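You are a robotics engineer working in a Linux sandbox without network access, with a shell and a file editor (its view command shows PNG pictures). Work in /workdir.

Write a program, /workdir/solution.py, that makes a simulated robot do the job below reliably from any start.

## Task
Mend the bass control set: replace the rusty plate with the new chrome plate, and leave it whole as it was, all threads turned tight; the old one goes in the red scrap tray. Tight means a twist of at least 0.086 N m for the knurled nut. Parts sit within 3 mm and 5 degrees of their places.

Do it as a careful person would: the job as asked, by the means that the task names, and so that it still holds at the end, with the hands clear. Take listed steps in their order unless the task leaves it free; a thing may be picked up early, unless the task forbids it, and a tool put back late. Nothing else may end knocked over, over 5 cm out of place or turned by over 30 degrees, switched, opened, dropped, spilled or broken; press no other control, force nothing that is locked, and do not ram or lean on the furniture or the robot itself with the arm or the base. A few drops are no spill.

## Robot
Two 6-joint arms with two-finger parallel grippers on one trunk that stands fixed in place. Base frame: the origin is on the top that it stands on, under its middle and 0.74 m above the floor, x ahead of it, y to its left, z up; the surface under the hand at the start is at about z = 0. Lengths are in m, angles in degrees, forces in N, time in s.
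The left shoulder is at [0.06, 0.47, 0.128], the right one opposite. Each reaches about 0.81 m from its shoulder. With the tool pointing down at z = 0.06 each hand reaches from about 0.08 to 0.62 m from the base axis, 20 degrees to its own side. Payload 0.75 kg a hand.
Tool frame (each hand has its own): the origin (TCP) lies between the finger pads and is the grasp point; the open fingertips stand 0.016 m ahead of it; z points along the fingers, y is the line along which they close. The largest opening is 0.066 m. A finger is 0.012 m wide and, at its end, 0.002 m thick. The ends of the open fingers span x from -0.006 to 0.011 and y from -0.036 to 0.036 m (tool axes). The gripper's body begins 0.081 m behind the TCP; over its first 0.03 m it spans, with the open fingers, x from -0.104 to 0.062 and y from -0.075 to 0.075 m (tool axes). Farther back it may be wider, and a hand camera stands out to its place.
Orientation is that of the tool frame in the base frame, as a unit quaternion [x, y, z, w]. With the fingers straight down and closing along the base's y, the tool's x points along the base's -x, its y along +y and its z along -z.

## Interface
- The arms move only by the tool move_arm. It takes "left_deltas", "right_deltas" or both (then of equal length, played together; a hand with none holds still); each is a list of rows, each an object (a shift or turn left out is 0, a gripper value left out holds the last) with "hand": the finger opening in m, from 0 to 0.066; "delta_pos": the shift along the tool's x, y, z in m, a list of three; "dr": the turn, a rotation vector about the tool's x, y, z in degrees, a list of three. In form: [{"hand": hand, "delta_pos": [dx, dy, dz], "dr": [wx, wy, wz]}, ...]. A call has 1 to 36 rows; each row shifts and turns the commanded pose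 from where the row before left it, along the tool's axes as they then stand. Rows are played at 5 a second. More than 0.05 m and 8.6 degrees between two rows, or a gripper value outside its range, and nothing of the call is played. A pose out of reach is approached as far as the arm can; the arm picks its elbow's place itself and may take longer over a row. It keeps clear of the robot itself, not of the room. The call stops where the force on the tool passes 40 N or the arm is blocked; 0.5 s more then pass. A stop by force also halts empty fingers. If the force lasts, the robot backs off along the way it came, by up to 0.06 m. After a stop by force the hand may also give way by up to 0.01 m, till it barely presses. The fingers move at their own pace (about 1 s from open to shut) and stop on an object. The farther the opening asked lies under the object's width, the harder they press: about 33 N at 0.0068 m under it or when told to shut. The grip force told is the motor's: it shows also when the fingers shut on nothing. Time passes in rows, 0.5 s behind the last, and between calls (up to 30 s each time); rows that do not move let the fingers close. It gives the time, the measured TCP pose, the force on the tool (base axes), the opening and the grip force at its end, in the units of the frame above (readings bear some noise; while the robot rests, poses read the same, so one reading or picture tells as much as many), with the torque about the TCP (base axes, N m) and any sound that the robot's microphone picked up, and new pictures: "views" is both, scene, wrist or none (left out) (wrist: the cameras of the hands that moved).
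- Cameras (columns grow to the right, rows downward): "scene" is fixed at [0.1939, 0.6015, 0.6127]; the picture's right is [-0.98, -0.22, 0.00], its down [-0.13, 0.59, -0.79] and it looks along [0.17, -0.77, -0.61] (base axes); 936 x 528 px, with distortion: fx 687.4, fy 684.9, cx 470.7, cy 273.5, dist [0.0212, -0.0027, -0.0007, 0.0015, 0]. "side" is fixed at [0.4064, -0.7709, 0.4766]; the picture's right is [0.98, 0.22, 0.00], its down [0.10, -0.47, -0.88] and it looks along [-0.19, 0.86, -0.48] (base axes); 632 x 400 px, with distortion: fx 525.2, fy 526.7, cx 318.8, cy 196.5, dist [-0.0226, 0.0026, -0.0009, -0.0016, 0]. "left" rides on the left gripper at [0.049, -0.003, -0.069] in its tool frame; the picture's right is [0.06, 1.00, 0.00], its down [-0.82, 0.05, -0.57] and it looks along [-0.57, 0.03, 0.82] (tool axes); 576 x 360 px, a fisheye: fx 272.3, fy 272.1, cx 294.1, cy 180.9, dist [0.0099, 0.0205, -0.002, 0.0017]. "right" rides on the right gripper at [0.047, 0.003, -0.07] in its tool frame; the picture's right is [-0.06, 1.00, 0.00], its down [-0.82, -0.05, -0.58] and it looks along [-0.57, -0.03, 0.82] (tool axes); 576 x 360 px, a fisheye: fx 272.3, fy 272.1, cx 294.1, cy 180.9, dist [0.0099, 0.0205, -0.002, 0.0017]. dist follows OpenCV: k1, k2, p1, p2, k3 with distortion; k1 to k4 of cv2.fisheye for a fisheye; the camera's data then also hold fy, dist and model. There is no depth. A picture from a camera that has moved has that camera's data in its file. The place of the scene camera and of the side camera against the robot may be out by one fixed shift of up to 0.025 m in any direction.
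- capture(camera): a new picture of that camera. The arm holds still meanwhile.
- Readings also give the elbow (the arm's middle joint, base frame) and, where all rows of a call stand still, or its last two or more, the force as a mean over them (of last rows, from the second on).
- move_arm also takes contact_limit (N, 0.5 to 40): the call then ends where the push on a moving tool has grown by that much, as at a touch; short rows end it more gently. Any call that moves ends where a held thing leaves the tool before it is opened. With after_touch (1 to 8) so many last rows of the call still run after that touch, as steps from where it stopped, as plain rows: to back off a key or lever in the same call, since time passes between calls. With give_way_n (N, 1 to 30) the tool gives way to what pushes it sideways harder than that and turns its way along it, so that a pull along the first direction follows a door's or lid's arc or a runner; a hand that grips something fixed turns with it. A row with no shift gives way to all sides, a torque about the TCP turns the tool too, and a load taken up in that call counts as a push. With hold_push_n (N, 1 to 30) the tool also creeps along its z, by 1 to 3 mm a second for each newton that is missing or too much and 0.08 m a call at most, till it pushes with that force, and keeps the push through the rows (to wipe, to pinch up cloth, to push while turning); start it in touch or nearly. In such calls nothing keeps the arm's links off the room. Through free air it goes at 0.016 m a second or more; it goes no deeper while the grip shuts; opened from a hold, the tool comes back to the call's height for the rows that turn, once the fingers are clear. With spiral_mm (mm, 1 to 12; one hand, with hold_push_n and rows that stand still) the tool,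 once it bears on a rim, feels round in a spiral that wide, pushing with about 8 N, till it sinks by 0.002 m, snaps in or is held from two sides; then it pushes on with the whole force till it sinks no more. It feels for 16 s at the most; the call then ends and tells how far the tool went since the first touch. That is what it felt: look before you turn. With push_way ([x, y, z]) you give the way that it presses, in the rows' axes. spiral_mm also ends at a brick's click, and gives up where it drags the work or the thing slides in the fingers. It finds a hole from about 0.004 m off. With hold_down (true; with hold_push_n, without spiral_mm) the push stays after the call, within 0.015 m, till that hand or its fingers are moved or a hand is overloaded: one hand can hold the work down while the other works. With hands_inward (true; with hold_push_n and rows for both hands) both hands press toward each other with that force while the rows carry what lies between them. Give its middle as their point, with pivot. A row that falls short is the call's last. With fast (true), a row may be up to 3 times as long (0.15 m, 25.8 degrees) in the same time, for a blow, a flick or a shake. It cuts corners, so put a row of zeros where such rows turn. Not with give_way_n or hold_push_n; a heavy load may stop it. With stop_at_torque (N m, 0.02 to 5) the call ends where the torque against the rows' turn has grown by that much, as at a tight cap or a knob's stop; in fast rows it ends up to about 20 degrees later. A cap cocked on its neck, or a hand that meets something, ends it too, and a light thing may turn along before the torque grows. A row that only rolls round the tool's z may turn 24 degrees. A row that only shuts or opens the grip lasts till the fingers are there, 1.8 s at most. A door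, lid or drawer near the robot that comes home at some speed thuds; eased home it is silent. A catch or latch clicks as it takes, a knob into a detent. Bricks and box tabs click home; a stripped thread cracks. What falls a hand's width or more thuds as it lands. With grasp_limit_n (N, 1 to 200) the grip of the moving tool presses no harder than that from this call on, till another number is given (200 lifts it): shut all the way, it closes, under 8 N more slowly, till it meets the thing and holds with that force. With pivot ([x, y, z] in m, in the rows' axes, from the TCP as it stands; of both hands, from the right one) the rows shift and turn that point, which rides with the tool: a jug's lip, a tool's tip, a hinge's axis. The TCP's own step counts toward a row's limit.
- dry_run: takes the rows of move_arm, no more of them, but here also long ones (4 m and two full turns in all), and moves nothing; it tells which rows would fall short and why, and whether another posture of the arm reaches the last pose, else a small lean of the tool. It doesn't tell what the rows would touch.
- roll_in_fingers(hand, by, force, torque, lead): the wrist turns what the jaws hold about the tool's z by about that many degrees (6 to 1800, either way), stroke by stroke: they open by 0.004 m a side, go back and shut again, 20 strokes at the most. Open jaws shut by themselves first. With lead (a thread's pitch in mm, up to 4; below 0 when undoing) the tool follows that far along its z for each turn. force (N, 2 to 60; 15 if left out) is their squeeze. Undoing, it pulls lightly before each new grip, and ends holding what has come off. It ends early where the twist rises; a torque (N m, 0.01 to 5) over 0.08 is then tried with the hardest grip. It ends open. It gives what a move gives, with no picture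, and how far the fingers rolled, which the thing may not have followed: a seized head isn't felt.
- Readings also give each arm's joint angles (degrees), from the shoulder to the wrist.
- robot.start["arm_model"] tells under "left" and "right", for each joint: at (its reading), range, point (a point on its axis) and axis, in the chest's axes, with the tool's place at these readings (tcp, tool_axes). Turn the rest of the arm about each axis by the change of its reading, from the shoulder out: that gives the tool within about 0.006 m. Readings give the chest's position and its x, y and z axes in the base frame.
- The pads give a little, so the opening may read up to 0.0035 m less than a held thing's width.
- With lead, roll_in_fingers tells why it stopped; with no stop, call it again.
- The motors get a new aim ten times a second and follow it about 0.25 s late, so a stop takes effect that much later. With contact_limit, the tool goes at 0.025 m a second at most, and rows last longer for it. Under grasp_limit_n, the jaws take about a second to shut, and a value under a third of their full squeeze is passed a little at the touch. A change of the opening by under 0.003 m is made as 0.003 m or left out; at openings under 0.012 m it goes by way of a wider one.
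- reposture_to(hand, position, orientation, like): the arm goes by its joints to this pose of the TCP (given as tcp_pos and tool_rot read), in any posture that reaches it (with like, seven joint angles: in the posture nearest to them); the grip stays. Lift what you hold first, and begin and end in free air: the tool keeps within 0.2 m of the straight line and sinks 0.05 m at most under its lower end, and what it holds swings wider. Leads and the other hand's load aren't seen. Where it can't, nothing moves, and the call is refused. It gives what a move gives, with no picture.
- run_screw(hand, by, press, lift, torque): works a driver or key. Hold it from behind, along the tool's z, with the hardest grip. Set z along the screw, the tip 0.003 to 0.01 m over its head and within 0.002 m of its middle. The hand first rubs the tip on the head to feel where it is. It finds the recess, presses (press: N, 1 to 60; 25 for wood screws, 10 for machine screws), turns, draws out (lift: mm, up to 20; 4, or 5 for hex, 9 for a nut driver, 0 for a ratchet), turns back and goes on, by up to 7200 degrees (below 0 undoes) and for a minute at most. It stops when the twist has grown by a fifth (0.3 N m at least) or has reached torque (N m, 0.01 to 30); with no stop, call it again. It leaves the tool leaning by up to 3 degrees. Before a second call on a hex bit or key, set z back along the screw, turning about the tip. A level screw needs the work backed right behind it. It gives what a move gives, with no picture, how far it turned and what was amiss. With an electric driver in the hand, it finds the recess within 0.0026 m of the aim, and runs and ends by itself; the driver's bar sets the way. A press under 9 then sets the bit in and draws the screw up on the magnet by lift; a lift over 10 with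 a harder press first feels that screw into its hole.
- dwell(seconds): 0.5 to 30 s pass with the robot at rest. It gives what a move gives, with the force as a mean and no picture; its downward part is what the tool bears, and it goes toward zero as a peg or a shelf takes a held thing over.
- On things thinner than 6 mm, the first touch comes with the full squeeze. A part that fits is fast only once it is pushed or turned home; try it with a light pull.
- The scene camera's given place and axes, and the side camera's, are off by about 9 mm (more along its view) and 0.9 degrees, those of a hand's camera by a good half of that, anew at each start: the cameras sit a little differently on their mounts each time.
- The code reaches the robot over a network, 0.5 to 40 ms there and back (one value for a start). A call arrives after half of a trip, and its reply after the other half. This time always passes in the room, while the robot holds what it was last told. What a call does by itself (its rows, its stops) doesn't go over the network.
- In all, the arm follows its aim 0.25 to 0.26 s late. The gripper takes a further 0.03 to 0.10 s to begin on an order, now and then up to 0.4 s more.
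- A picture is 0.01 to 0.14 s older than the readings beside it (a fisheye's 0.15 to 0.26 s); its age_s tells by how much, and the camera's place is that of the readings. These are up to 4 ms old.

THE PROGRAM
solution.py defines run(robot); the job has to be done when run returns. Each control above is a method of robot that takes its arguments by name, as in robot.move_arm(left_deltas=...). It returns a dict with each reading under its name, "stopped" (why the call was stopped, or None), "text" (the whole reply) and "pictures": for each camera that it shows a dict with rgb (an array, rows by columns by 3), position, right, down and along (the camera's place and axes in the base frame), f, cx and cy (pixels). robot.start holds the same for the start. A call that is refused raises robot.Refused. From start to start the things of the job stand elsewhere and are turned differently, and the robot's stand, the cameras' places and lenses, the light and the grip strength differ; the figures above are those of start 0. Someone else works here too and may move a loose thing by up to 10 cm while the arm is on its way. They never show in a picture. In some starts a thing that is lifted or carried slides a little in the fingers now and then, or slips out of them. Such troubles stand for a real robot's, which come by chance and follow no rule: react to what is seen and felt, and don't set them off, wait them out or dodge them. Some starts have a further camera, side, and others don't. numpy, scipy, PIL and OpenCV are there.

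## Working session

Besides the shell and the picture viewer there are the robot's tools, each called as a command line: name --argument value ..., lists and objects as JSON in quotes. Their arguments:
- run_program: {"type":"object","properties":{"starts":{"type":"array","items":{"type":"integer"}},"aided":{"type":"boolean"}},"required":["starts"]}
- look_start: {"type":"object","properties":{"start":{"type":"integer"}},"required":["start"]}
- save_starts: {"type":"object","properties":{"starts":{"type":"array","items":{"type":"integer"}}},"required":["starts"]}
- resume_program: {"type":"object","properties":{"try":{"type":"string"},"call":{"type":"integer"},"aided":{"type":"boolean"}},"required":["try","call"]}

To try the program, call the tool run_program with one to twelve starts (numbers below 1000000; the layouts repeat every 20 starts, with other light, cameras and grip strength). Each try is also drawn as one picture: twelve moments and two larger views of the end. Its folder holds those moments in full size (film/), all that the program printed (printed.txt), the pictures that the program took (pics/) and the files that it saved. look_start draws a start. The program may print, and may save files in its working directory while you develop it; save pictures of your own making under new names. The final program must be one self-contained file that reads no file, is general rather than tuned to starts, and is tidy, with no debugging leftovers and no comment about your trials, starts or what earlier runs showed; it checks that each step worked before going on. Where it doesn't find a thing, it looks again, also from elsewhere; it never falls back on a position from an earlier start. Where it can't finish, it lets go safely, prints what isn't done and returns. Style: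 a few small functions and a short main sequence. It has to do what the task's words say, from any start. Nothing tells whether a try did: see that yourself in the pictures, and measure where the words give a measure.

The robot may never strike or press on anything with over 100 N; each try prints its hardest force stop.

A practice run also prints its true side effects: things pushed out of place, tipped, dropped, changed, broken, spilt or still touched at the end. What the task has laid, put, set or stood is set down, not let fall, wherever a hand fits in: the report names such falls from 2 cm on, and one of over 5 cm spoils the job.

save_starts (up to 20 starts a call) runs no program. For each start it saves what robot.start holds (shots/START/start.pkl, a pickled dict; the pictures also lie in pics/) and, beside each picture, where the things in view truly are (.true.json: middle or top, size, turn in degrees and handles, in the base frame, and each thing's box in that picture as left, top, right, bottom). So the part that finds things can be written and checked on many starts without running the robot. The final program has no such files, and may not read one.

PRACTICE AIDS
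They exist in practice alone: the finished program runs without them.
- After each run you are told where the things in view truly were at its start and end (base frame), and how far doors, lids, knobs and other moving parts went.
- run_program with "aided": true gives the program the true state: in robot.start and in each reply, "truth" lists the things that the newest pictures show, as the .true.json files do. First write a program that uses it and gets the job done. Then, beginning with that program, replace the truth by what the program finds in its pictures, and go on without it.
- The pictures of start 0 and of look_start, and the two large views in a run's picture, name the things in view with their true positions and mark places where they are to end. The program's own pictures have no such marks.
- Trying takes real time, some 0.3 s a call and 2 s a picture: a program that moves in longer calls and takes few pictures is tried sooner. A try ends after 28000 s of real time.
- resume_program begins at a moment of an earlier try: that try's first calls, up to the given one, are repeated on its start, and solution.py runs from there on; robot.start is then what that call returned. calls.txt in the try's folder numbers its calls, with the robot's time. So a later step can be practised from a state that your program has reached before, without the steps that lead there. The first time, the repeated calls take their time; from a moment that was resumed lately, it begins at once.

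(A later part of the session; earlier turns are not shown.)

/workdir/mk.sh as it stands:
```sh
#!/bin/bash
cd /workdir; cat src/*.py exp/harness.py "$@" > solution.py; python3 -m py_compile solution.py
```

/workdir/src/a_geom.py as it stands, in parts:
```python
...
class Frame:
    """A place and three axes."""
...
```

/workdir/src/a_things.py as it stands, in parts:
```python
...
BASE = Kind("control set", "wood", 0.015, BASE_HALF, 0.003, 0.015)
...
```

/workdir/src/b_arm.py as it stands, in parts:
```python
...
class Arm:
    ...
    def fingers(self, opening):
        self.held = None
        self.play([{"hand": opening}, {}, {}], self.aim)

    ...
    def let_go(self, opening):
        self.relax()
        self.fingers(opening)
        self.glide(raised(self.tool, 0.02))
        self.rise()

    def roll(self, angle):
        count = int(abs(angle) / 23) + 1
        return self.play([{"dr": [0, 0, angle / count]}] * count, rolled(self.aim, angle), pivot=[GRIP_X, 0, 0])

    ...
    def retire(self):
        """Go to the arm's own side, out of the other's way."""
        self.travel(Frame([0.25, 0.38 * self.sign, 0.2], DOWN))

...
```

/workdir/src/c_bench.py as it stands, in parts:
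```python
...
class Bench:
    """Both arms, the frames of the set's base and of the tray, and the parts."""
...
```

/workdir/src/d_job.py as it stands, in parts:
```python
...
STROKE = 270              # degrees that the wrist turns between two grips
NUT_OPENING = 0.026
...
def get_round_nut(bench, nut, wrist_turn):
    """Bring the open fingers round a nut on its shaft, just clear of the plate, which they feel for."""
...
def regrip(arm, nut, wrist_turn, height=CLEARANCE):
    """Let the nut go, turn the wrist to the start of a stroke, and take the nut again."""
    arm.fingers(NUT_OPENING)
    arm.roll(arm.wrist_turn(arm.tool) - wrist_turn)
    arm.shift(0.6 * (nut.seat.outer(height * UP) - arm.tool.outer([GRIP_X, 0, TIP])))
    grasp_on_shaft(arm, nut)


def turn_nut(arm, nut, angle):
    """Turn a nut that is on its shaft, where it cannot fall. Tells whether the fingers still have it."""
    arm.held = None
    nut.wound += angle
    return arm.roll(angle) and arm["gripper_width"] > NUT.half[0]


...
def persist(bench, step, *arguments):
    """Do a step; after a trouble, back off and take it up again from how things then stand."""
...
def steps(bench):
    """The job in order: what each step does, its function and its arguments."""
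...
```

```bash
cd /workdir && cat > exp/check.py <<'EOF'

def main(robot):
    global best_match
    best_match=lambda b,k,n: Frame([0.366,0.06,0],np.eye(3)) if k is BASE else n
    r=robot.dwell(seconds=0.5); robot.start=dict(r); robot.start['pictures']={s:robot.capture(camera=s)['pictures'][s] for s in ('left','right')}
    bench=Bench(robot); persist(bench,survey); S=steps(bench)
    bench.chrome.place=None
    for _,*s in S[:3]: persist(bench,*s)
    for nut in bench.nuts:
        arm=get_round_nut(bench,nut,STROKE/2); regrip(arm,nut,STROKE/2); t=[]
        for k in range(5):
            turn_nut(arm,nut,10); t.append(arm['torque'][2])
        arm.fingers(NUT_OPENING); f=[]
        for k in range(8):
            arm.roll(10); f.append(arm['torque'][2])
        print(np.round(t,2),'free',np.round(f,2)); arm.let_go(NUT_OPENING)
    bench.arm.retire()
EOF
./mk.sh exp/check.py; cat runs/074_start142/printed.txt; ls runs/074_start142; cat shots/2/pics/*scene*.true.json 2>/dev/null | head -40
```

```text
The chrome plate is fitted, its nuts are tight, the knobs are on and the rusty plate is in the tray.
calls.txt
film
film.png
pics
printed.txt
solution.py
{"time_s": 0.0, "things": [{"name": "chrome plate", "centre": [0.242, 0.136, 0.019], "size": [0.16, 0.032, 0.002], "yaw": -10.0, "tilt": 0, "foot_top_z": [0.018, 0.02], "box": [332, 383, 431, 481]}, {"name": "knurled nut", "centre": [0.366, 0.112, 0.039], "size": [0.017, 0.017, 0.006], "yaw": -90.0, "tilt": 0, "foot_top_z": [0.036, 0.042], "box": [309, 350, 324, 358]}, {"name": "dome knob", "centre": [0.366, 0.112, 0.053], "size": [0.02, 0.02, 0.018], "yaw": -90.0, "tilt": 0, "foot_top_z": [0.044, 0.062], "box": [305, 334, 325, 355]}, {"name": "knurled nut", "centre": [0.366, 0.06, 0.039], "size": [0.017, 0.017, 0.006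], "yaw": -90.0, "tilt": 0, "foot_top_z": [0.036, 0.042], "box": [341, 326, 355, 333]}, {"name": "dome knob", "centre": [0.366, 0.06, 0.053], "size": [0.02, 0.02, 0.018], "yaw": -90.0, "tilt": 0, "foot_top_z": [0.044, 0.062], "box": [338, 310, 356, 330]}, {"name": "knurled nut", "centre": [0.366, 0.008, 0.039], "size": [0.017, 0.017, 0.006], "yaw": -90.0, "tilt": 0, "foot_top_z": [0.036, 0.042], "box": [371, 303, 385, 310]}, {"name": "dome knob", "centre": [0.366, 0.008, 0.053], "size": [0.02, 0.02, 0.018], "yaw": -90.0, "tilt": 0, "foot_top_z": [0.044, 0.062], "box": [369, 287, 386, 307]}, {"name": "rusty plate", "centre": [0.366, 0.06, 0.035], "size": [0.16, 0.032, 0.002], "yaw": -90.0, "tilt": 0, "foot_top_z": [0.034, 0.036], "box": [295, 292, 397, 370]}, {"name": "red scrap tray", "top": [0.34, -0.152, 0.004], "size": [0.076, 0.2], "yaw": -96.0}, {"name": "plate rest", "centre": [0.242, 0.136, 0.009], "size": [0.04, 0.12, 0.018], "yaw": -100.0, "tilt": 0, "foot_top_z": [0.0, 0.018], "box": [335, 400, 413, 486]}, {"name": "scrap tray", "centre": [0.34, -0.152, 0.014], "size": [0.085, 0.21, 0.028], "yaw": -96.0, "tilt": 0, "foot_top_z": [0.0, 0.028], "box": [403, 213, 548, 318]}, {"name": "leaflet", "centre": [0.588, 0.034, 0.133], "size": [0.42, 0.193, 0.265], "yaw": -89.0, "tilt": 0, "foot_top_z": [0.0, 0.265], "box": [6, 26, 404, 351]}, {"name": "keeper bar", "centre": [0.351, -0.38, 0.018], "size": [0.066, 0.009, 0.007], "yaw": -90.0, "tilt": 0, "foot_top_z": [0.014, 0.021], "box": [543, 174, 570, 198]}, {"name": "ferrite bar", "centre": [0.296, -0.38, 0.018], "size": [0.056, 0.011, 0.007], "yaw": -90.0, "tilt": 0, "foot_top_z": [0.014, 0.021], "box": [574, 188, 599, 209]}, {"name": "keeper bar", "centre": [0.406, -0.38, 0.018], "size": [0.066, 0.009, 0.007], "yaw":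 -90.0, "tilt": 0, "foot_top_z": [0.014, 0.021], "box": [514, 163, 542, 185]}, {"name": "ribbed board", "centre": [0.351, -0.38, 0.007], "size": [0.09, 0.17, 0.014], "yaw": -90.0, "tilt": 0, "foot_top_z": [0.0, 0.014], "box": [496, 162, 616, 229]}]}
```

resume_program --try "074_start142" --call 2241

```text
start 142: the program ran to its end; ended at 2601 s after 567 calls; force stops 0; side effects: none; picture: runs/077_start142/film.png
truly, at the start (base frame, m): chrome plate middle [0.242, 0.136, 0.019], turned -10.0 degrees; knurled nut middle [0.366, 0.112, 0.039], turned -90.0 degrees; dome knob middle [0.366, 0.112, 0.053], turned -90.0 degrees; knurled nut middle [0.366, 0.06, 0.039], turned -90.0 degrees; dome knob middle [0.366, 0.06, 0.053], turned -90.0 degrees; knurled nut middle [0.366, 0.008, 0.039], turned -90.0 degrees; dome knob middle [0.366, 0.008, 0.053], turned -90.0 degrees; rusty plate middle [0.366, 0.06, 0.035], turned -90.0 degrees; red scrap tray top [0.34, -0.152, 0.004], turned -96.0 degrees; scrap tray middle [0.34, -0.152, 0.014], turned -96.0 degrees; plate rest middle [0.242, 0.136, 0.009], turned -100.0 degrees; leaflet middle [0.588, 0.034, 0.133], turned -89.0 degrees; keeper bar middle [0.351, -0.38, 0.018], turned -90.0 degrees; ferrite bar middle [0.296, -0.38, 0.018], turned -90.0 degrees; keeper bar middle [0.406, -0.38, 0.018], turned -90.0 degrees; ribbed board middle [0.351, -0.38, 0.007], turned -90.0 degrees
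truly, at the end (base frame, m): chrome plate middle [0.366, 0.061, 0.035], turned -91.0 degrees; knurled nut middle [0.366, 0.112, 0.039], turned 18.0 degrees; dome knob middle [0.366, 0.201, 0.009], turned -90.0 degrees; knurled nut middle [0.366, 0.06, 0.039], turned 21.0 degrees; dome knob middle [0.298, 0.056, 0.009], turned -92.0 degrees; knurled nut middle [0.366, 0.008, 0.039], turned 85.0 degrees; dome knob middle [0.299, 0.002, 0.009], turned -91.0 degrees; rusty plate middle [0.341, -0.152, 0.005], turned -6.0 degrees; red scrap tray top [0.341, -0.154, 0.004], turned -96.0 degrees; ferrite bar middle [0.296, -0.38, 0.018], turned -90.0 degrees; keeper bar middle [0.351, -0.38, 0.018], turned -90.0 degrees; ribbed board middle [0.351, -0.38, 0.007], turned -90.0 degrees; keeper bar middle [0.406, -0.38, 0.018], turned -90.0 degrees; pickup base middle [0.291, -0.56, 0.023], turned -90.0 degrees; pickup shell middle [0.411, -0.56, 0.011], turned -90.0 degrees; plate rest middle [0.242, 0.136, 0.009], turned -100.0 degrees
[0.15 0.45 0.41 0.31 0.19] free [0.12 0.16 0.13 0.13 0.12 0.13 0.16 0.13]
[0.38 0.22 0.19 0.33 0.39] free [0.08 0.09 0.12 0.16 0.13 0.08 0.06 0.11]
[0.38 0.37 0.29 0.12 0.37] free [0.12 0.12 0.16 0.16 0.18 0.13 0.11 0.12]
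calls 567 real 186
```

```bash
cd /workdir && cp old/solution_073.py solution.py && cat src/*.py | cmp - solution.py && python3 -m py_compile solution.py && echo restored && ls runs | sed 's/.*start//' | sort -n | uniq | tr '\n' ' '
```

```text
restored
0 1 2 3 4 5 6 7 8 9 10 11 12 13 14 15 16 17 19 20 21 22 23 24 25 26 27 28 29 30 31 32 33 34 35 36 37 38 39 40 41 42 43 44 45 46 47 48 49 50 51 52 53 54 55 56 57 58 59 60 61 62 63 64 65 66 67 68 69 70 71 72 73 74 75 76 77 78 79 80 81 82 83 84 85 86 87 88 89 90 91 92 93 94 95 96 97 98 99 100 101 102 103 104 105 106 107 108 109 110 111 112 113 114 115 116 117 118 119 120 121 122 123 124 125 126 127 128 129 130 135 138 142 200 201 202 203 204 205 206 207 211 213 216 217 3141 27182 57713 141416 
```

run_program --starts '[50018,60022,70035,80006,90009,11110,22227,33328,44440,55551,66664,77779]'

```text
start 50018: the program ran to its end; ended at 2118 s after 2190 calls; force stops 0; side effects: none; picture: runs/078_start50018/film.png
truly, at the start (base frame, m): chrome plate middle [0.378, 0.251, 0.019], turned 19.0 degrees; knurled nut middle [0.366, 0.112, 0.039], turned -90.0 degrees; dome knob middle [0.366, 0.112, 0.053], turned -90.0 degrees; knurled nut middle [0.366, 0.06, 0.039], turned -90.0 degrees; dome knob middle [0.366, 0.06, 0.053], turned -90.0 degrees; knurled nut middle [0.366, 0.008, 0.039], turned -90.0 degrees; dome knob middle [0.366, 0.008, 0.053], turned -90.0 degrees; rusty plate middle [0.366, 0.06, 0.035], turned -90.0 degrees; red scrap tray top [0.299, -0.156, 0.004], turned -62.0 degrees; scrap tray middle [0.299, -0.156, 0.014], turned -62.0 degrees; plate rest middle [0.378, 0.251, 0.009], turned -71.0 degrees; leaflet middle [0.601, 0.04, 0.133], turned -88.0 degrees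; keeper bar middle [0.351, -0.38, 0.018], turned -90.0 degrees; ferrite bar middle [0.296, -0.38, 0.018], turned -90.0 degrees; keeper bar middle [0.406, -0.38, 0.018], turned -90.0 degrees; ribbed board middle [0.351, -0.38, 0.007], turned -90.0 degrees
truly, at the end (base frame, m): chrome plate middle [0.366, 0.061, 0.035], turned -90.0 degrees; knurled nut middle [0.366, 0.112, 0.039], turned 162.0 degrees; dome knob middle [0.366, 0.112, 0.053], turned -90.0 degrees; knurled nut middle [0.366, 0.06, 0.039], turned -102.0 degrees; dome knob middle [0.366, 0.06, 0.053], turned -90.0 degrees; knurled nut middle [0.366, 0.008, 0.039], turned 156.0 degrees; dome knob middle [0.366, 0.008, 0.053], turned -90.0 degrees; rusty plate middle [0.301, -0.154, 0.005], turned 28.0 degrees; red scrap tray top [0.302, -0.158, 0.004], turned -62.0 degrees; ferrite bar middle [0.296, -0.38, 0.018], turned -90.0 degrees; keeper bar middle [0.351, -0.38, 0.018], turned -90.0 degrees; ribbed board middle [0.351, -0.38, 0.007], turned -90.0 degrees; keeper bar middle [0.406, -0.38, 0.018], turned -90.0 degrees; pickup base middle [0.291, -0.56, 0.023], turned -90.0 degrees; plate rest middle [0.378, 0.252, 0.009], turned -71.0 degrees; scrap tray middle [0.302, -0.158, 0.014], turned -62.0 degrees
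The chrome plate is fitted, its nuts are tight, the knobs are on and the rusty plate is in the tray.

start 60022: the program ran to its end; ended at 2025 s after 2150 calls; force stops 0; side effects: none; picture: runs/078_start60022/film.png
truly, at the start (base frame, m): chrome plate middle [0.242, 0.136, 0.019], turned -10.0 degrees; knurled nut middle [0.366, 0.112, 0.039], turned -90.0 degrees; dome knob middle [0.366, 0.112, 0.053], turned -90.0 degrees; knurled nut middle [0.366, 0.06, 0.039], turned -90.0 degrees; dome knob middle [0.366, 0.06, 0.053], turned -90.0 degrees; knurled nut middle [0.366, 0.008, 0.039], turned -90.0 degrees; dome knob middle [0.366, 0.008, 0.053], turned -90.0 degrees; rusty plate middle [0.366, 0.06, 0.035], turned -90.0 degrees; red scrap tray top [0.34, -0.152, 0.004], turned -96.0 degrees; scrap tray middle [0.34, -0.152, 0.014], turned -96.0 degrees; plate rest middle [0.242, 0.136, 0.009], turned -100.0 degrees; leaflet middle [0.588, 0.034, 0.133], turned -89.0 degrees; ferrite bar middle [0.296, -0.38, 0.018], turned -90.0 degrees; keeper bar middle [0.351, -0.38, 0.018], turned -90.0 degrees; ribbed board middle [0.351, -0.38, 0.007], turned -90.0 degrees; keeper bar middle [0.406, -0.38, 0.018], turned -90.0 degrees
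truly, at the end (base frame, m): chrome plate middle [0.366, 0.06, 0.035], turned -90.0 degrees; knurled nut middle [0.366, 0.112, 0.039], turned 118.0 degrees; dome knob middle [0.366, 0.112, 0.053], turned -90.0 degrees; knurled nut middle [0.366, 0.06, 0.039], turned 139.0 degrees; dome knob middle [0.366, 0.06, 0.053], turned -91.0 degrees; knurled nut middle [0.366, 0.008, 0.039], turned 156.0 degrees; dome knob middle [0.366, 0.008, 0.053], turned -90.0 degrees; rusty plate middle [0.341, -0.153, 0.005], turned -6.0 degrees; red scrap tray top [0.34, -0.154, 0.004], turned -96.0 degrees; ferrite bar middle [0.296, -0.38, 0.018], turned -90.0 degrees; keeper bar middle [0.351, -0.38, 0.018], turned -90.0 degrees; ribbed board middle [0.351, -0.38, 0.007], turned -90.0 degrees; keeper bar middle [0.406, -0.38, 0.018], turned -90.0 degrees; pickup base middle [0.291, -0.56, 0.023], turned -90.0 degrees; pickup shell middle [0.411, -0.56, 0.011], turned -90.0 degrees; plate rest middle [0.242, 0.136, 0.009], turned -100.0 degrees
The chrome plate is fitted, its nuts are tight, the knobs are on and the rusty plate is in the tray.

start 70035: the program ran to its end; ended at 2066 s after 2201 calls; force stops 0; side effects: none; picture: runs/078_start70035/film.png
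truly, at the start (base frame, m): chrome plate middle [0.31, 0.283, 0.019], turned -35.0 degrees; knurled nut middle [0.366, 0.112, 0.039], turned -90.0 degrees; dome knob middle [0.366, 0.112, 0.053], turned -90.0 degrees; knurled nut middle [0.366, 0.06, 0.039], turned -90.0 degrees; dome knob middle [0.366, 0.06, 0.053], turned -90.0 degrees; knurled nut middle [0.366, 0.008, 0.039], turned -90.0 degrees; dome knob middle [0.366, 0.008, 0.053], turned -90.0 degrees; rusty plate middle [0.366, 0.06, 0.035], turned -90.0 degrees; red scrap tray top [0.34, -0.166, 0.004], turned -90.0 degrees; scrap tray middle [0.34, -0.166, 0.014], turned -90.0 degrees; plate rest middle [0.31, 0.283, 0.009], turned -125.0 degrees; leaflet middle [0.602, 0.089, 0.133], turned -89.0 degrees; ferrite bar middle [0.296, -0.38, 0.018], turned -90.0 degrees; keeper bar middle [0.351, -0.38, 0.018], turned -90.0 degrees; ribbed board middle [0.351, -0.38, 0.007], turned -90.0 degrees; keeper bar middle [0.406, -0.38, 0.018], turned -90.0 degrees
truly, at the end (base frame, m): chrome plate middle [0.366, 0.061, 0.035], turned -90.0 degrees; knurled nut middle [0.366, 0.112, 0.039], turned 149.0 degrees; dome knob middle [0.366, 0.112, 0.053], turned -91.0 degrees; knurled nut middle [0.366, 0.06, 0.039], turned 171.0 degrees; dome knob middle [0.366, 0.06, 0.053], turned -90.0 degrees; knurled nut middle [0.366, 0.008, 0.039], turned 156.0 degrees; dome knob middle [0.366, 0.008, 0.053], turned -90.0 degrees; rusty plate middle [0.341, -0.162, 0.005], turned 1.0 degrees; red scrap tray top [0.34, -0.166, 0.004], turned -90.0 degrees; ferrite bar middle [0.296, -0.38, 0.018], turned -90.0 degrees; keeper bar middle [0.351, -0.38, 0.018], turned -90.0 degrees; ribbed board middle [0.351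, -0.38, 0.007], turned -90.0 degrees; plate rest middle [0.31, 0.283, 0.009], turned -125.0 degrees; keeper bar middle [0.406, -0.38, 0.018], turned -90.0 degrees; pickup base middle [0.291, -0.56, 0.023], turned -90.0 degrees; pickup shell middle [0.411, -0.56, 0.011], turned -90.0 degrees
The chrome plate is fitted, its nuts are tight, the knobs are on and the rusty plate is in the tray.

start 80006: the program ran to its end; ended at 2116 s after 2141 calls; force stops 0; side effects: none; picture: runs/078_start80006/film.png
truly, at the start (base frame, m): chrome plate middle [0.331, 0.147, 0.019], turned -19.0 degrees; knurled nut middle [0.316, 0.012, 0.039], turned -90.0 degrees; dome knob middle [0.316, 0.012, 0.053], turned -90.0 degrees; knurled nut middle [0.316, -0.04, 0.039], turned -90.0 degrees; dome knob middle [0.316, -0.04, 0.053], turned -90.0 degrees; knurled nut middle [0.316, -0.092, 0.039], turned -90.0 degrees; dome knob middle [0.316, -0.092, 0.053], turned -90.0 degrees; rusty plate middle [0.316, -0.04, 0.035], turned -90.0 degrees; red scrap tray top [0.292, -0.256, 0.004], turned -88.0 degrees; plate rest middle [0.331, 0.147, 0.009], turned -109.0 degrees; scrap tray middle [0.292, -0.256, 0.014], turned -88.0 degrees; leaflet middle [0.598, -0.103, 0.133], turned -91.0 degrees; keeper bar middle [0.301, -0.48, 0.018], turned -90.0 degrees; ferrite bar middle [0.246, -0.48, 0.018], turned -90.0 degrees; keeper bar middle [0.356, -0.48, 0.018], turned -90.0 degrees; ribbed board middle [0.301, -0.48, 0.007], turned -90.0 degrees
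truly, at the end (base frame, m): chrome plate middle [0.316, -0.039, 0.035], turned -90.0 degrees; knurled nut middle [0.316, 0.012, 0.039], turned 151.0 degrees; dome knob middle [0.316, 0.012, 0.053], turned -90.0 degrees; knurled nut middle [0.316, -0.04, 0.039], turned 143.0 degrees; dome knob middle [0.316, -0.04, 0.053], turned -90.0 degrees; knurled nut middle [0.316, -0.092, 0.039], turned 132.0 degrees; dome knob middle [0.316, -0.092, 0.053], turned -46.0 degrees; rusty plate middle [0.293, -0.253, 0.005], turned -177.0 degrees; red scrap tray top [0.293, -0.255, 0.004], turned -88.0 degrees; ferrite bar middle [0.246, -0.48, 0.018], turned -90.0 degrees; keeper bar middle [0.301, -0.48, 0.018], turned -90.0 degrees; ribbed board middle [0.301, -0.48, 0.007], turned -90.0 degrees; scrap tray middle [0.293, -0.255, 0.014], turned -88.0 degrees; keeper bar middle [0.356, -0.48, 0.018], turned -90.0 degrees; plate rest middle [0.331, 0.147, 0.009], turned -109.0 degrees; pickup base middle [0.241, -0.66, 0.023], turned -90.0 degrees
The chrome plate is fitted, its nuts are tight, the knobs are on and the rusty plate is in the tray.

start 90009: the program ran to its end; ended at 2131 s after 2260 calls; force stops 0; side effects: none; picture: runs/078_start90009/film.png
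truly, at the start (base frame, m): chrome plate middle [0.267, 0.197, 0.019], turned 3.0 degrees; knurled nut middle [0.366, 0.112, 0.039], turned -90.0 degrees; dome knob middle [0.366, 0.112, 0.053], turned -90.0 degrees; knurled nut middle [0.366, 0.06, 0.039], turned -90.0 degrees; dome knob middle [0.366, 0.06, 0.053], turned -90.0 degrees; knurled nut middle [0.366, 0.008, 0.039], turned -90.0 degrees; dome knob middle [0.366, 0.008, 0.053], turned -90.0 degrees; rusty plate middle [0.366, 0.06, 0.035], turned -90.0 degrees; red scrap tray top [0.255, -0.15, 0.004], turned -95.0 degrees; scrap tray middle [0.255, -0.15, 0.014], turned -95.0 degrees; plate rest middle [0.267, 0.197, 0.009], turned -87.0 degrees; leaflet middle [0.623, 0.011, 0.133], turned -84.0 degrees; keeper bar middle [0.351, -0.38, 0.018], turned -90.0 degrees; ferrite bar middle [0.296, -0.38, 0.018], turned -90.0 degrees; keeper bar middle [0.406, -0.38, 0.018], turned -90.0 degrees; ribbed board middle [0.351, -0.38, 0.007], turned -90.0 degrees
truly, at the end (base frame, m): chrome plate middle [0.366, 0.06, 0.035], turned -89.0 degrees; knurled nut middle [0.366, 0.112, 0.039], turned 76.0 degrees; dome knob middle [0.366, 0.112, 0.053], turned -91.0 degrees; knurled nut middle [0.366, 0.06, 0.039], turned 167.0 degrees; dome knob middle [0.366, 0.06, 0.053], turned -90.0 degrees; knurled nut middle [0.366, 0.008, 0.039], turned -96.0 degrees; dome knob middle [0.366, 0.008, 0.053], turned -90.0 degrees; rusty plate middle [0.258, -0.143, 0.005], turned 175.0 degrees; red scrap tray top [0.256, -0.151, 0.004], turned -95.0 degrees; ferrite bar middle [0.296, -0.38, 0.018], turned -90.0 degrees; keeper bar middle [0.351, -0.38, 0.018], turned -90.0 degrees; ribbed board middle [0.351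, -0.38, 0.007], turned -90.0 degrees; keeper bar middle [0.406, -0.38, 0.018], turned -90.0 degrees; pickup base middle [0.291, -0.56, 0.023], turned -90.0 degrees; plate rest middle [0.267, 0.198, 0.009], turned -87.0 degrees; pickup shell middle [0.411, -0.56, 0.011], turned -90.0 degrees
The chrome plate is fitted, its nuts are tight, the knobs are on and the rusty plate is in the tray.

start 11110: the program ran to its end; ended at 2123 s after 2175 calls; force stops 0; side effects: none; picture: runs/078_start11110/film.png
truly, at the start (base frame, m): chrome plate middle [0.345, 0.151, 0.019], turned -5.0 degrees; knurled nut middle [0.366, 0.012, 0.039], turned -90.0 degrees; dome knob middle [0.366, 0.012, 0.053], turned -90.0 degrees; knurled nut middle [0.366, -0.04, 0.039], turned -90.0 degrees; dome knob middle [0.366, -0.04, 0.053], turned -90.0 degrees; knurled nut middle [0.366, -0.092, 0.039], turned -90.0 degrees; dome knob middle [0.366, -0.092, 0.053], turned -90.0 degrees; rusty plate middle [0.366, -0.04, 0.035], turned -90.0 degrees; red scrap tray top [0.294, -0.248, 0.004], turned -100.0 degrees; plate rest middle [0.345, 0.151, 0.009], turned -95.0 degrees; scrap tray middle [0.294, -0.248, 0.014], turned -100.0 degrees; leaflet middle [0.609, 0.017, 0.133], turned -84.0 degrees; keeper bar middle [0.351, -0.48, 0.018], turned -90.0 degrees; keeper bar middle [0.406, -0.48, 0.018], turned -90.0 degrees; ferrite bar middle [0.296, -0.48, 0.018], turned -90.0 degrees; ribbed board middle [0.351, -0.48, 0.007], turned -90.0 degrees
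truly, at the end (base frame, m): chrome plate middle [0.366, -0.04, 0.035], turned 90.0 degrees; knurled nut middle [0.366, 0.012, 0.039], turned 165.0 degrees; dome knob middle [0.366, 0.012, 0.053], turned -90.0 degrees; knurled nut middle [0.366, -0.04, 0.039], turned 141.0 degrees; dome knob middle [0.366, -0.04, 0.053], turned -89.0 degrees; knurled nut middle [0.366, -0.092, 0.039], turned 41.0 degrees; dome knob middle [0.366, -0.092, 0.053], turned -90.0 degrees; rusty plate middle [0.293, -0.239, 0.005], turned 173.0 degrees; red scrap tray top [0.294, -0.248, 0.004], turned -100.0 degrees; ferrite bar middle [0.296, -0.48, 0.018], turned -90.0 degrees; keeper bar middle [0.351, -0.48, 0.018], turned -90.0 degrees; scrap tray middle [0.294, -0.248, 0.014], turned -100.0 degrees; ribbed board middle [0.351, -0.48, 0.007], turned -90.0 degrees; keeper bar middle [0.406, -0.48, 0.018], turned -90.0 degrees; plate rest middle [0.345, 0.151, 0.009], turned -95.0 degrees; pickup base middle [0.291, -0.66, 0.023], turned -90.0 degrees
The chrome plate is fitted, its nuts are tight, the knobs are on and the rusty plate is in the tray.

start 22227: the program ran to its end; ended at 2013 s after 2136 calls; force stops 0; side effects: none; picture: runs/078_start22227/film.png
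truly, at the start (base frame, m): chrome plate middle [0.222, 0.254, 0.019], turned 7.0 degrees; knurled nut middle [0.266, 0.112, 0.039], turned -90.0 degrees; dome knob middle [0.266, 0.112, 0.053], turned -90.0 degrees; knurled nut middle [0.266, 0.06, 0.039], turned -90.0 degrees; dome knob middle [0.266, 0.06, 0.053], turned -90.0 degrees; knurled nut middle [0.266, 0.008, 0.039], turned -90.0 degrees; dome knob middle [0.266, 0.008, 0.053], turned -90.0 degrees; rusty plate middle [0.266, 0.06, 0.035], turned -90.0 degrees; red scrap tray top [0.156, -0.04, 0.004], turned -166.0 degrees; leaflet middle [0.522, -0.043, 0.133], turned -97.0 degrees; scrap tray middle [0.156, -0.04, 0.014], turned -166.0 degrees; plate rest middle [0.222, 0.254, 0.009], turned -83.0 degrees; keeper bar middle [0.306, -0.38, 0.018], turned -90.0 degrees; keeper bar middle [0.251, -0.38, 0.018], turned -90.0 degrees; ribbed board middle [0.251, -0.38, 0.007], turned -90.0 degrees; ferrite bar middle [0.196, -0.38, 0.018], turned -90.0 degrees
truly, at the end (base frame, m): chrome plate middle [0.266, 0.061, 0.035], turned -90.0 degrees; knurled nut middle [0.266, 0.112, 0.039], turned 160.0 degrees; dome knob middle [0.266, 0.112, 0.053], turned -90.0 degrees; knurled nut middle [0.266, 0.06, 0.039], turned 157.0 degrees; dome knob middle [0.266, 0.06, 0.053], turned -90.0 degrees; knurled nut middle [0.266, 0.008, 0.039], turned 154.0 degrees; dome knob middle [0.266, 0.008, 0.053], turned -90.0 degrees; rusty plate middle [0.155, -0.039, 0.005], turned -74.0 degrees; red scrap tray top [0.155, -0.04, 0.004], turned -166.0 degrees; keeper bar middle [0.251, -0.38, 0.018], turned -90.0 degrees; ferrite bar middle [0.196, -0.38, 0.018], turned -90.0 degrees; keeper bar middle [0.306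, -0.38, 0.018], turned -90.0 degrees; ribbed board middle [0.251, -0.38, 0.007], turned -90.0 degrees; plate rest middle [0.222, 0.254, 0.009], turned -83.0 degrees; pickup base middle [0.191, -0.56, 0.023], turned -90.0 degrees; pickup shell middle [0.311, -0.56, 0.011], turned -90.0 degrees
The chrome plate is fitted, its nuts are tight, the knobs are on and the rusty plate is in the tray.

start 33328: the program ran to its end; ended at 2068 s after 2177 calls; force stops 0; side effects: none; picture: runs/078_start33328/film.png
truly, at the start (base frame, m): chrome plate middle [0.244, 0.131, 0.019], turned 15.0 degrees; knurled nut middle [0.366, 0.112, 0.039], turned -90.0 degrees; dome knob middle [0.366, 0.112, 0.053], turned -90.0 degrees; knurled nut middle [0.366, 0.06, 0.039], turned -90.0 degrees; dome knob middle [0.366, 0.06, 0.053], turned -90.0 degrees; knurled nut middle [0.366, 0.008, 0.039], turned -90.0 degrees; dome knob middle [0.366, 0.008, 0.053], turned -90.0 degrees; rusty plate middle [0.366, 0.06, 0.035], turned -90.0 degrees; red scrap tray top [0.282, -0.167, 0.004], turned -58.0 degrees; plate rest middle [0.244, 0.131, 0.009], turned -75.0 degrees; scrap tray middle [0.282, -0.167, 0.014], turned -58.0 degrees; keeper bar middle [0.351, -0.38, 0.018], turned -90.0 degrees; ferrite bar middle [0.296, -0.38, 0.018], turned -90.0 degrees; keeper bar middle [0.406, -0.38, 0.018], turned -90.0 degrees; ribbed board middle [0.351, -0.38, 0.007], turned -90.0 degrees; leaflet middle [0.631, 0.032, 0.133], turned -86.0 degrees
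truly, at the end (base frame, m): chrome plate middle [0.366, 0.061, 0.035], turned -90.0 degrees; knurled nut middle [0.366, 0.112, 0.039], turned 95.0 degrees; dome knob middle [0.366, 0.112, 0.053], turned -90.0 degrees; knurled nut middle [0.366, 0.06, 0.039], turned 136.0 degrees; dome knob middle [0.366, 0.06, 0.053], turned -90.0 degrees; knurled nut middle [0.366, 0.008, 0.039], turned 155.0 degrees; dome knob middle [0.366, 0.008, 0.053], turned -92.0 degrees; rusty plate middle [0.283, -0.167, 0.005], turned 33.0 degrees; red scrap tray top [0.283, -0.167, 0.004], turned -59.0 degrees; ferrite bar middle [0.296, -0.38, 0.018], turned -90.0 degrees; keeper bar middle [0.351, -0.38, 0.018], turned -90.0 degrees; ribbed board middle [0.351, -0.38, 0.007], turned -90.0 degrees; keeper bar middle [0.406, -0.38, 0.018], turned -90.0 degrees; pickup base middle [0.291, -0.56, 0.023], turned -90.0 degrees; scrap tray middle [0.283, -0.167, 0.014], turned -59.0 degrees; pickup shell middle [0.411, -0.56, 0.011], turned -90.0 degrees
The chrome plate is fitted, its nuts are tight, the knobs are on and the rusty plate is in the tray.

start 44440: the program ran to its end; ended at 2125 s after 2227 calls; force stops 0; side effects: none; picture: runs/078_start44440/film.png
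truly, at the start (base frame, m): chrome plate middle [0.268, 0.137, 0.019], turned -23.0 degrees; knurled nut middle [0.366, 0.012, 0.039], turned -90.0 degrees; dome knob middle [0.366, 0.012, 0.053], turned -90.0 degrees; knurled nut middle [0.366, -0.04, 0.039], turned -90.0 degrees; dome knob middle [0.366, -0.04, 0.053], turned -90.0 degrees; knurled nut middle [0.366, -0.092, 0.039], turned -90.0 degrees; dome knob middle [0.366, -0.092, 0.053], turned -90.0 degrees; rusty plate middle [0.366, -0.04, 0.035], turned -90.0 degrees; red scrap tray top [0.318, -0.256, 0.004], turned -88.0 degrees; scrap tray middle [0.318, -0.256, 0.014], turned -88.0 degrees; plate rest middle [0.268, 0.137, 0.009], turned -113.0 degrees; leaflet middle [0.608, 0.036, 0.133], turned -94.0 degrees; ferrite bar middle [0.296, -0.48, 0.018], turned -90.0 degrees; keeper bar middle [0.351, -0.48, 0.018], turned -90.0 degrees; ribbed board middle [0.351, -0.48, 0.007], turned -90.0 degrees; keeper bar middle [0.406, -0.48, 0.018], turned -90.0 degrees
truly, at the end (base frame, m): chrome plate middle [0.366, -0.04, 0.035], turned 91.0 degrees; knurled nut middle [0.366, 0.012, 0.039], turned 144.0 degrees; dome knob middle [0.366, 0.012, 0.053], turned -89.0 degrees; knurled nut middle [0.366, -0.04, 0.039], turned 110.0 degrees; dome knob middle [0.366, -0.04, 0.053], turned -88.0 degrees; knurled nut middle [0.366, -0.092, 0.039], turned 128.0 degrees; dome knob middle [0.366, -0.092, 0.053], turned -90.0 degrees; rusty plate middle [0.317, -0.25, 0.005], turned -179.0 degrees; red scrap tray top [0.319, -0.255, 0.004], turned -88.0 degrees; ferrite bar middle [0.296, -0.48, 0.018], turned -90.0 degrees; keeper bar middle [0.351, -0.48, 0.018], turned -90.0 degrees; scrap tray middle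 [0.319, -0.255, 0.014], turned -88.0 degrees; ribbed board middle [0.351, -0.48, 0.007], turned -90.0 degrees; keeper bar middle [0.406, -0.48, 0.018], turned -90.0 degrees; plate rest middle [0.268, 0.137, 0.009], turned -113.0 degrees; pickup base middle [0.291, -0.66, 0.023], turned -90.0 degrees
The chrome plate is fitted, its nuts are tight, the knobs are on and the rusty plate is in the tray.

start 55551: the program ran to its end; ended at 2062 s after 2179 calls; force stops 0; side effects: none; picture: runs/078_start55551/film.png
truly, at the start (base frame, m): chrome plate middle [0.228, 0.195, 0.019], turned 38.0 degrees; knurled nut middle [0.316, 0.062, 0.039], turned -90.0 degrees; dome knob middle [0.316, 0.062, 0.053], turned -90.0 degrees; knurled nut middle [0.316, 0.01, 0.039], turned -90.0 degrees; dome knob middle [0.316, 0.01, 0.053], turned -90.0 degrees; knurled nut middle [0.316, -0.042, 0.039], turned -90.0 degrees; dome knob middle [0.316, -0.042, 0.053], turned -90.0 degrees; rusty plate middle [0.316, 0.01, 0.035], turned -90.0 degrees; red scrap tray top [0.306, -0.162, 0.004], turned -81.0 degrees; scrap tray middle [0.306, -0.162, 0.014], turned -81.0 degrees; plate rest middle [0.228, 0.195, 0.009], turned -52.0 degrees; leaflet middle [0.542, 0.091, 0.133], turned -94.0 degrees; keeper bar middle [0.301, -0.43, 0.018], turned -90.0 degrees; keeper bar middle [0.356, -0.43, 0.018], turned -90.0 degrees; ferrite bar middle [0.246, -0.43, 0.018], turned -90.0 degrees; ribbed board middle [0.301, -0.43, 0.007], turned -90.0 degrees
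truly, at the end (base frame, m): chrome plate middle [0.316, 0.01, 0.035], turned -90.0 degrees; knurled nut middle [0.316, 0.062, 0.039], turned 155.0 degrees; dome knob middle [0.316, 0.062, 0.053], turned -91.0 degrees; knurled nut middle [0.316, 0.01, 0.039], turned 160.0 degrees; dome knob middle [0.316, 0.01, 0.053], turned -91.0 degrees; knurled nut middle [0.316, -0.042, 0.039], turned 137.0 degrees; dome knob middle [0.316, -0.042, 0.053], turned -89.0 degrees; rusty plate middle [0.308, -0.162, 0.005], turned -171.0 degrees; red scrap tray top [0.306, -0.166, 0.004], turned -81.0 degrees; ferrite bar middle [0.246, -0.43, 0.018], turned -90.0 degrees; keeper bar middle [0.301, -0.43, 0.018], turned -90.0 degrees; ribbed board middle [0.301, -0.43, 0.007], turned -90.0 degrees; keeper bar middle [0.356, -0.43, 0.018], turned -90.0 degrees; plate rest middle [0.228, 0.195, 0.009], turned -52.0 degrees; pickup base middle [0.241, -0.61, 0.023], turned -90.0 degrees; scrap tray middle [0.306, -0.166, 0.014], turned -81.0 degrees
The chrome plate is fitted, its nuts are tight, the knobs are on and the rusty plate is in the tray.

start 66664: the program ran to its end; ended at 2001 s after 2158 calls; force stops 0; side effects: none; picture: runs/078_start66664/film.png
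truly, at the start (base frame, m): chrome plate middle [0.296, 0.291, 0.019], turned -29.0 degrees; knurled nut middle [0.266, 0.112, 0.039], turned -90.0 degrees; dome knob middle [0.266, 0.112, 0.053], turned -90.0 degrees; knurled nut middle [0.266, 0.06, 0.039], turned -90.0 degrees; dome knob middle [0.266, 0.06, 0.053], turned -90.0 degrees; knurled nut middle [0.266, 0.008, 0.039], turned -90.0 degrees; dome knob middle [0.266, 0.008, 0.053], turned -90.0 degrees; rusty plate middle [0.266, 0.06, 0.035], turned -90.0 degrees; red scrap tray top [0.298, -0.105, 0.004], turned 82.0 degrees; scrap tray middle [0.298, -0.105, 0.014], turned 82.0 degrees; plate rest middle [0.296, 0.291, 0.009], turned -119.0 degrees; leaflet middle [0.549, 0.128, 0.133], turned -90.0 degrees; keeper bar middle [0.306, -0.38, 0.018], turned -90.0 degrees; keeper bar middle [0.251, -0.38, 0.018], turned -90.0 degrees; ribbed board middle [0.251, -0.38, 0.007], turned -90.0 degrees; ferrite bar middle [0.196, -0.38, 0.018], turned -90.0 degrees
truly, at the end (base frame, m): chrome plate middle [0.266, 0.061, 0.035], turned -90.0 degrees; knurled nut middle [0.266, 0.112, 0.039], turned 160.0 degrees; dome knob middle [0.266, 0.112, 0.053], turned -90.0 degrees; knurled nut middle [0.266, 0.06, 0.039], turned 149.0 degrees; dome knob middle [0.266, 0.06, 0.053], turned -90.0 degrees; knurled nut middle [0.266, 0.008, 0.039], turned 146.0 degrees; dome knob middle [0.266, 0.008, 0.053], turned -90.0 degrees; rusty plate middle [0.294, -0.103, 0.005], turned 173.0 degrees; red scrap tray top [0.299, -0.106, 0.004], turned 82.0 degrees; keeper bar middle [0.251, -0.38, 0.018], turned -90.0 degrees; ferrite bar middle [0.196, -0.38, 0.018], turned -90.0 degrees; keeper bar middle [0.306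, -0.38, 0.018], turned -90.0 degrees; ribbed board middle [0.251, -0.38, 0.007], turned -90.0 degrees; plate rest middle [0.296, 0.291, 0.009], turned -119.0 degrees; pickup base middle [0.191, -0.56, 0.023], turned -90.0 degrees; pickup shell middle [0.311, -0.56, 0.011], turned -90.0 degrees
The chrome plate is fitted, its nuts are tight, the knobs are on and the rusty plate is in the tray.

start 77779: the program ran to its end; ended at 2113 s after 2224 calls; force stops 0; side effects: none; picture: runs/078_start77779/film.png
truly, at the start (base frame, m): chrome plate middle [0.144, 0.181, 0.019], turned 5.0 degrees; knurled nut middle [0.266, 0.062, 0.039], turned -90.0 degrees; dome knob middle [0.266, 0.062, 0.053], turned -90.0 degrees; knurled nut middle [0.266, 0.01, 0.039], turned -90.0 degrees; dome knob middle [0.266, 0.01, 0.053], turned -90.0 degrees; knurled nut middle [0.266, -0.042, 0.039], turned -90.0 degrees; dome knob middle [0.266, -0.042, 0.053], turned -90.0 degrees; rusty plate middle [0.266, 0.01, 0.035], turned -90.0 degrees; red scrap tray top [0.217, -0.156, 0.004], turned -120.0 degrees; scrap tray middle [0.217, -0.156, 0.014], turned -120.0 degrees; leaflet middle [0.48, 0.039, 0.133], turned -84.0 degrees; plate rest middle [0.144, 0.181, 0.009], turned -85.0 degrees; keeper bar middle [0.306, -0.43, 0.018], turned -90.0 degrees; keeper bar middle [0.251, -0.43, 0.018], turned -90.0 degrees; ribbed board middle [0.251, -0.43, 0.007], turned -90.0 degrees; ferrite bar middle [0.196, -0.43, 0.018], turned -90.0 degrees
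truly, at the end (base frame, m): chrome plate middle [0.266, 0.01, 0.035], turned -90.0 degrees; knurled nut middle [0.266, 0.062, 0.039], turned 117.0 degrees; dome knob middle [0.266, 0.062, 0.053], turned -66.0 degrees; knurled nut middle [0.266, 0.01, 0.039], turned 154.0 degrees; dome knob middle [0.266, 0.01, 0.053], turned -90.0 degrees; knurled nut middle [0.266, -0.042, 0.039], turned 141.0 degrees; dome knob middle [0.266, -0.042, 0.053], turned -90.0 degrees; rusty plate middle [0.219, -0.155, 0.005], turned -30.0 degrees; red scrap tray top [0.217, -0.156, 0.004], turned -120.0 degrees; keeper bar middle [0.251, -0.43, 0.018], turned -90.0 degrees; ferrite bar middle [0.196, -0.43, 0.018], turned -90.0 degrees; keeper bar middle [0.306, -0.43, 0.018], turned -90.0 degrees; ribbed board middle [0.251, -0.43, 0.007], turned -90.0 degrees; scrap tray middle [0.217, -0.156, 0.014], turned -120.0 degrees; plate rest middle [0.144, 0.181, 0.009], turned -85.0 degrees; pickup base middle [0.191, -0.61, 0.023], turned -90.0 degrees
The chrome plate is fitted, its nuts are tight, the knobs are on and the rusty plate is in the tray.
```

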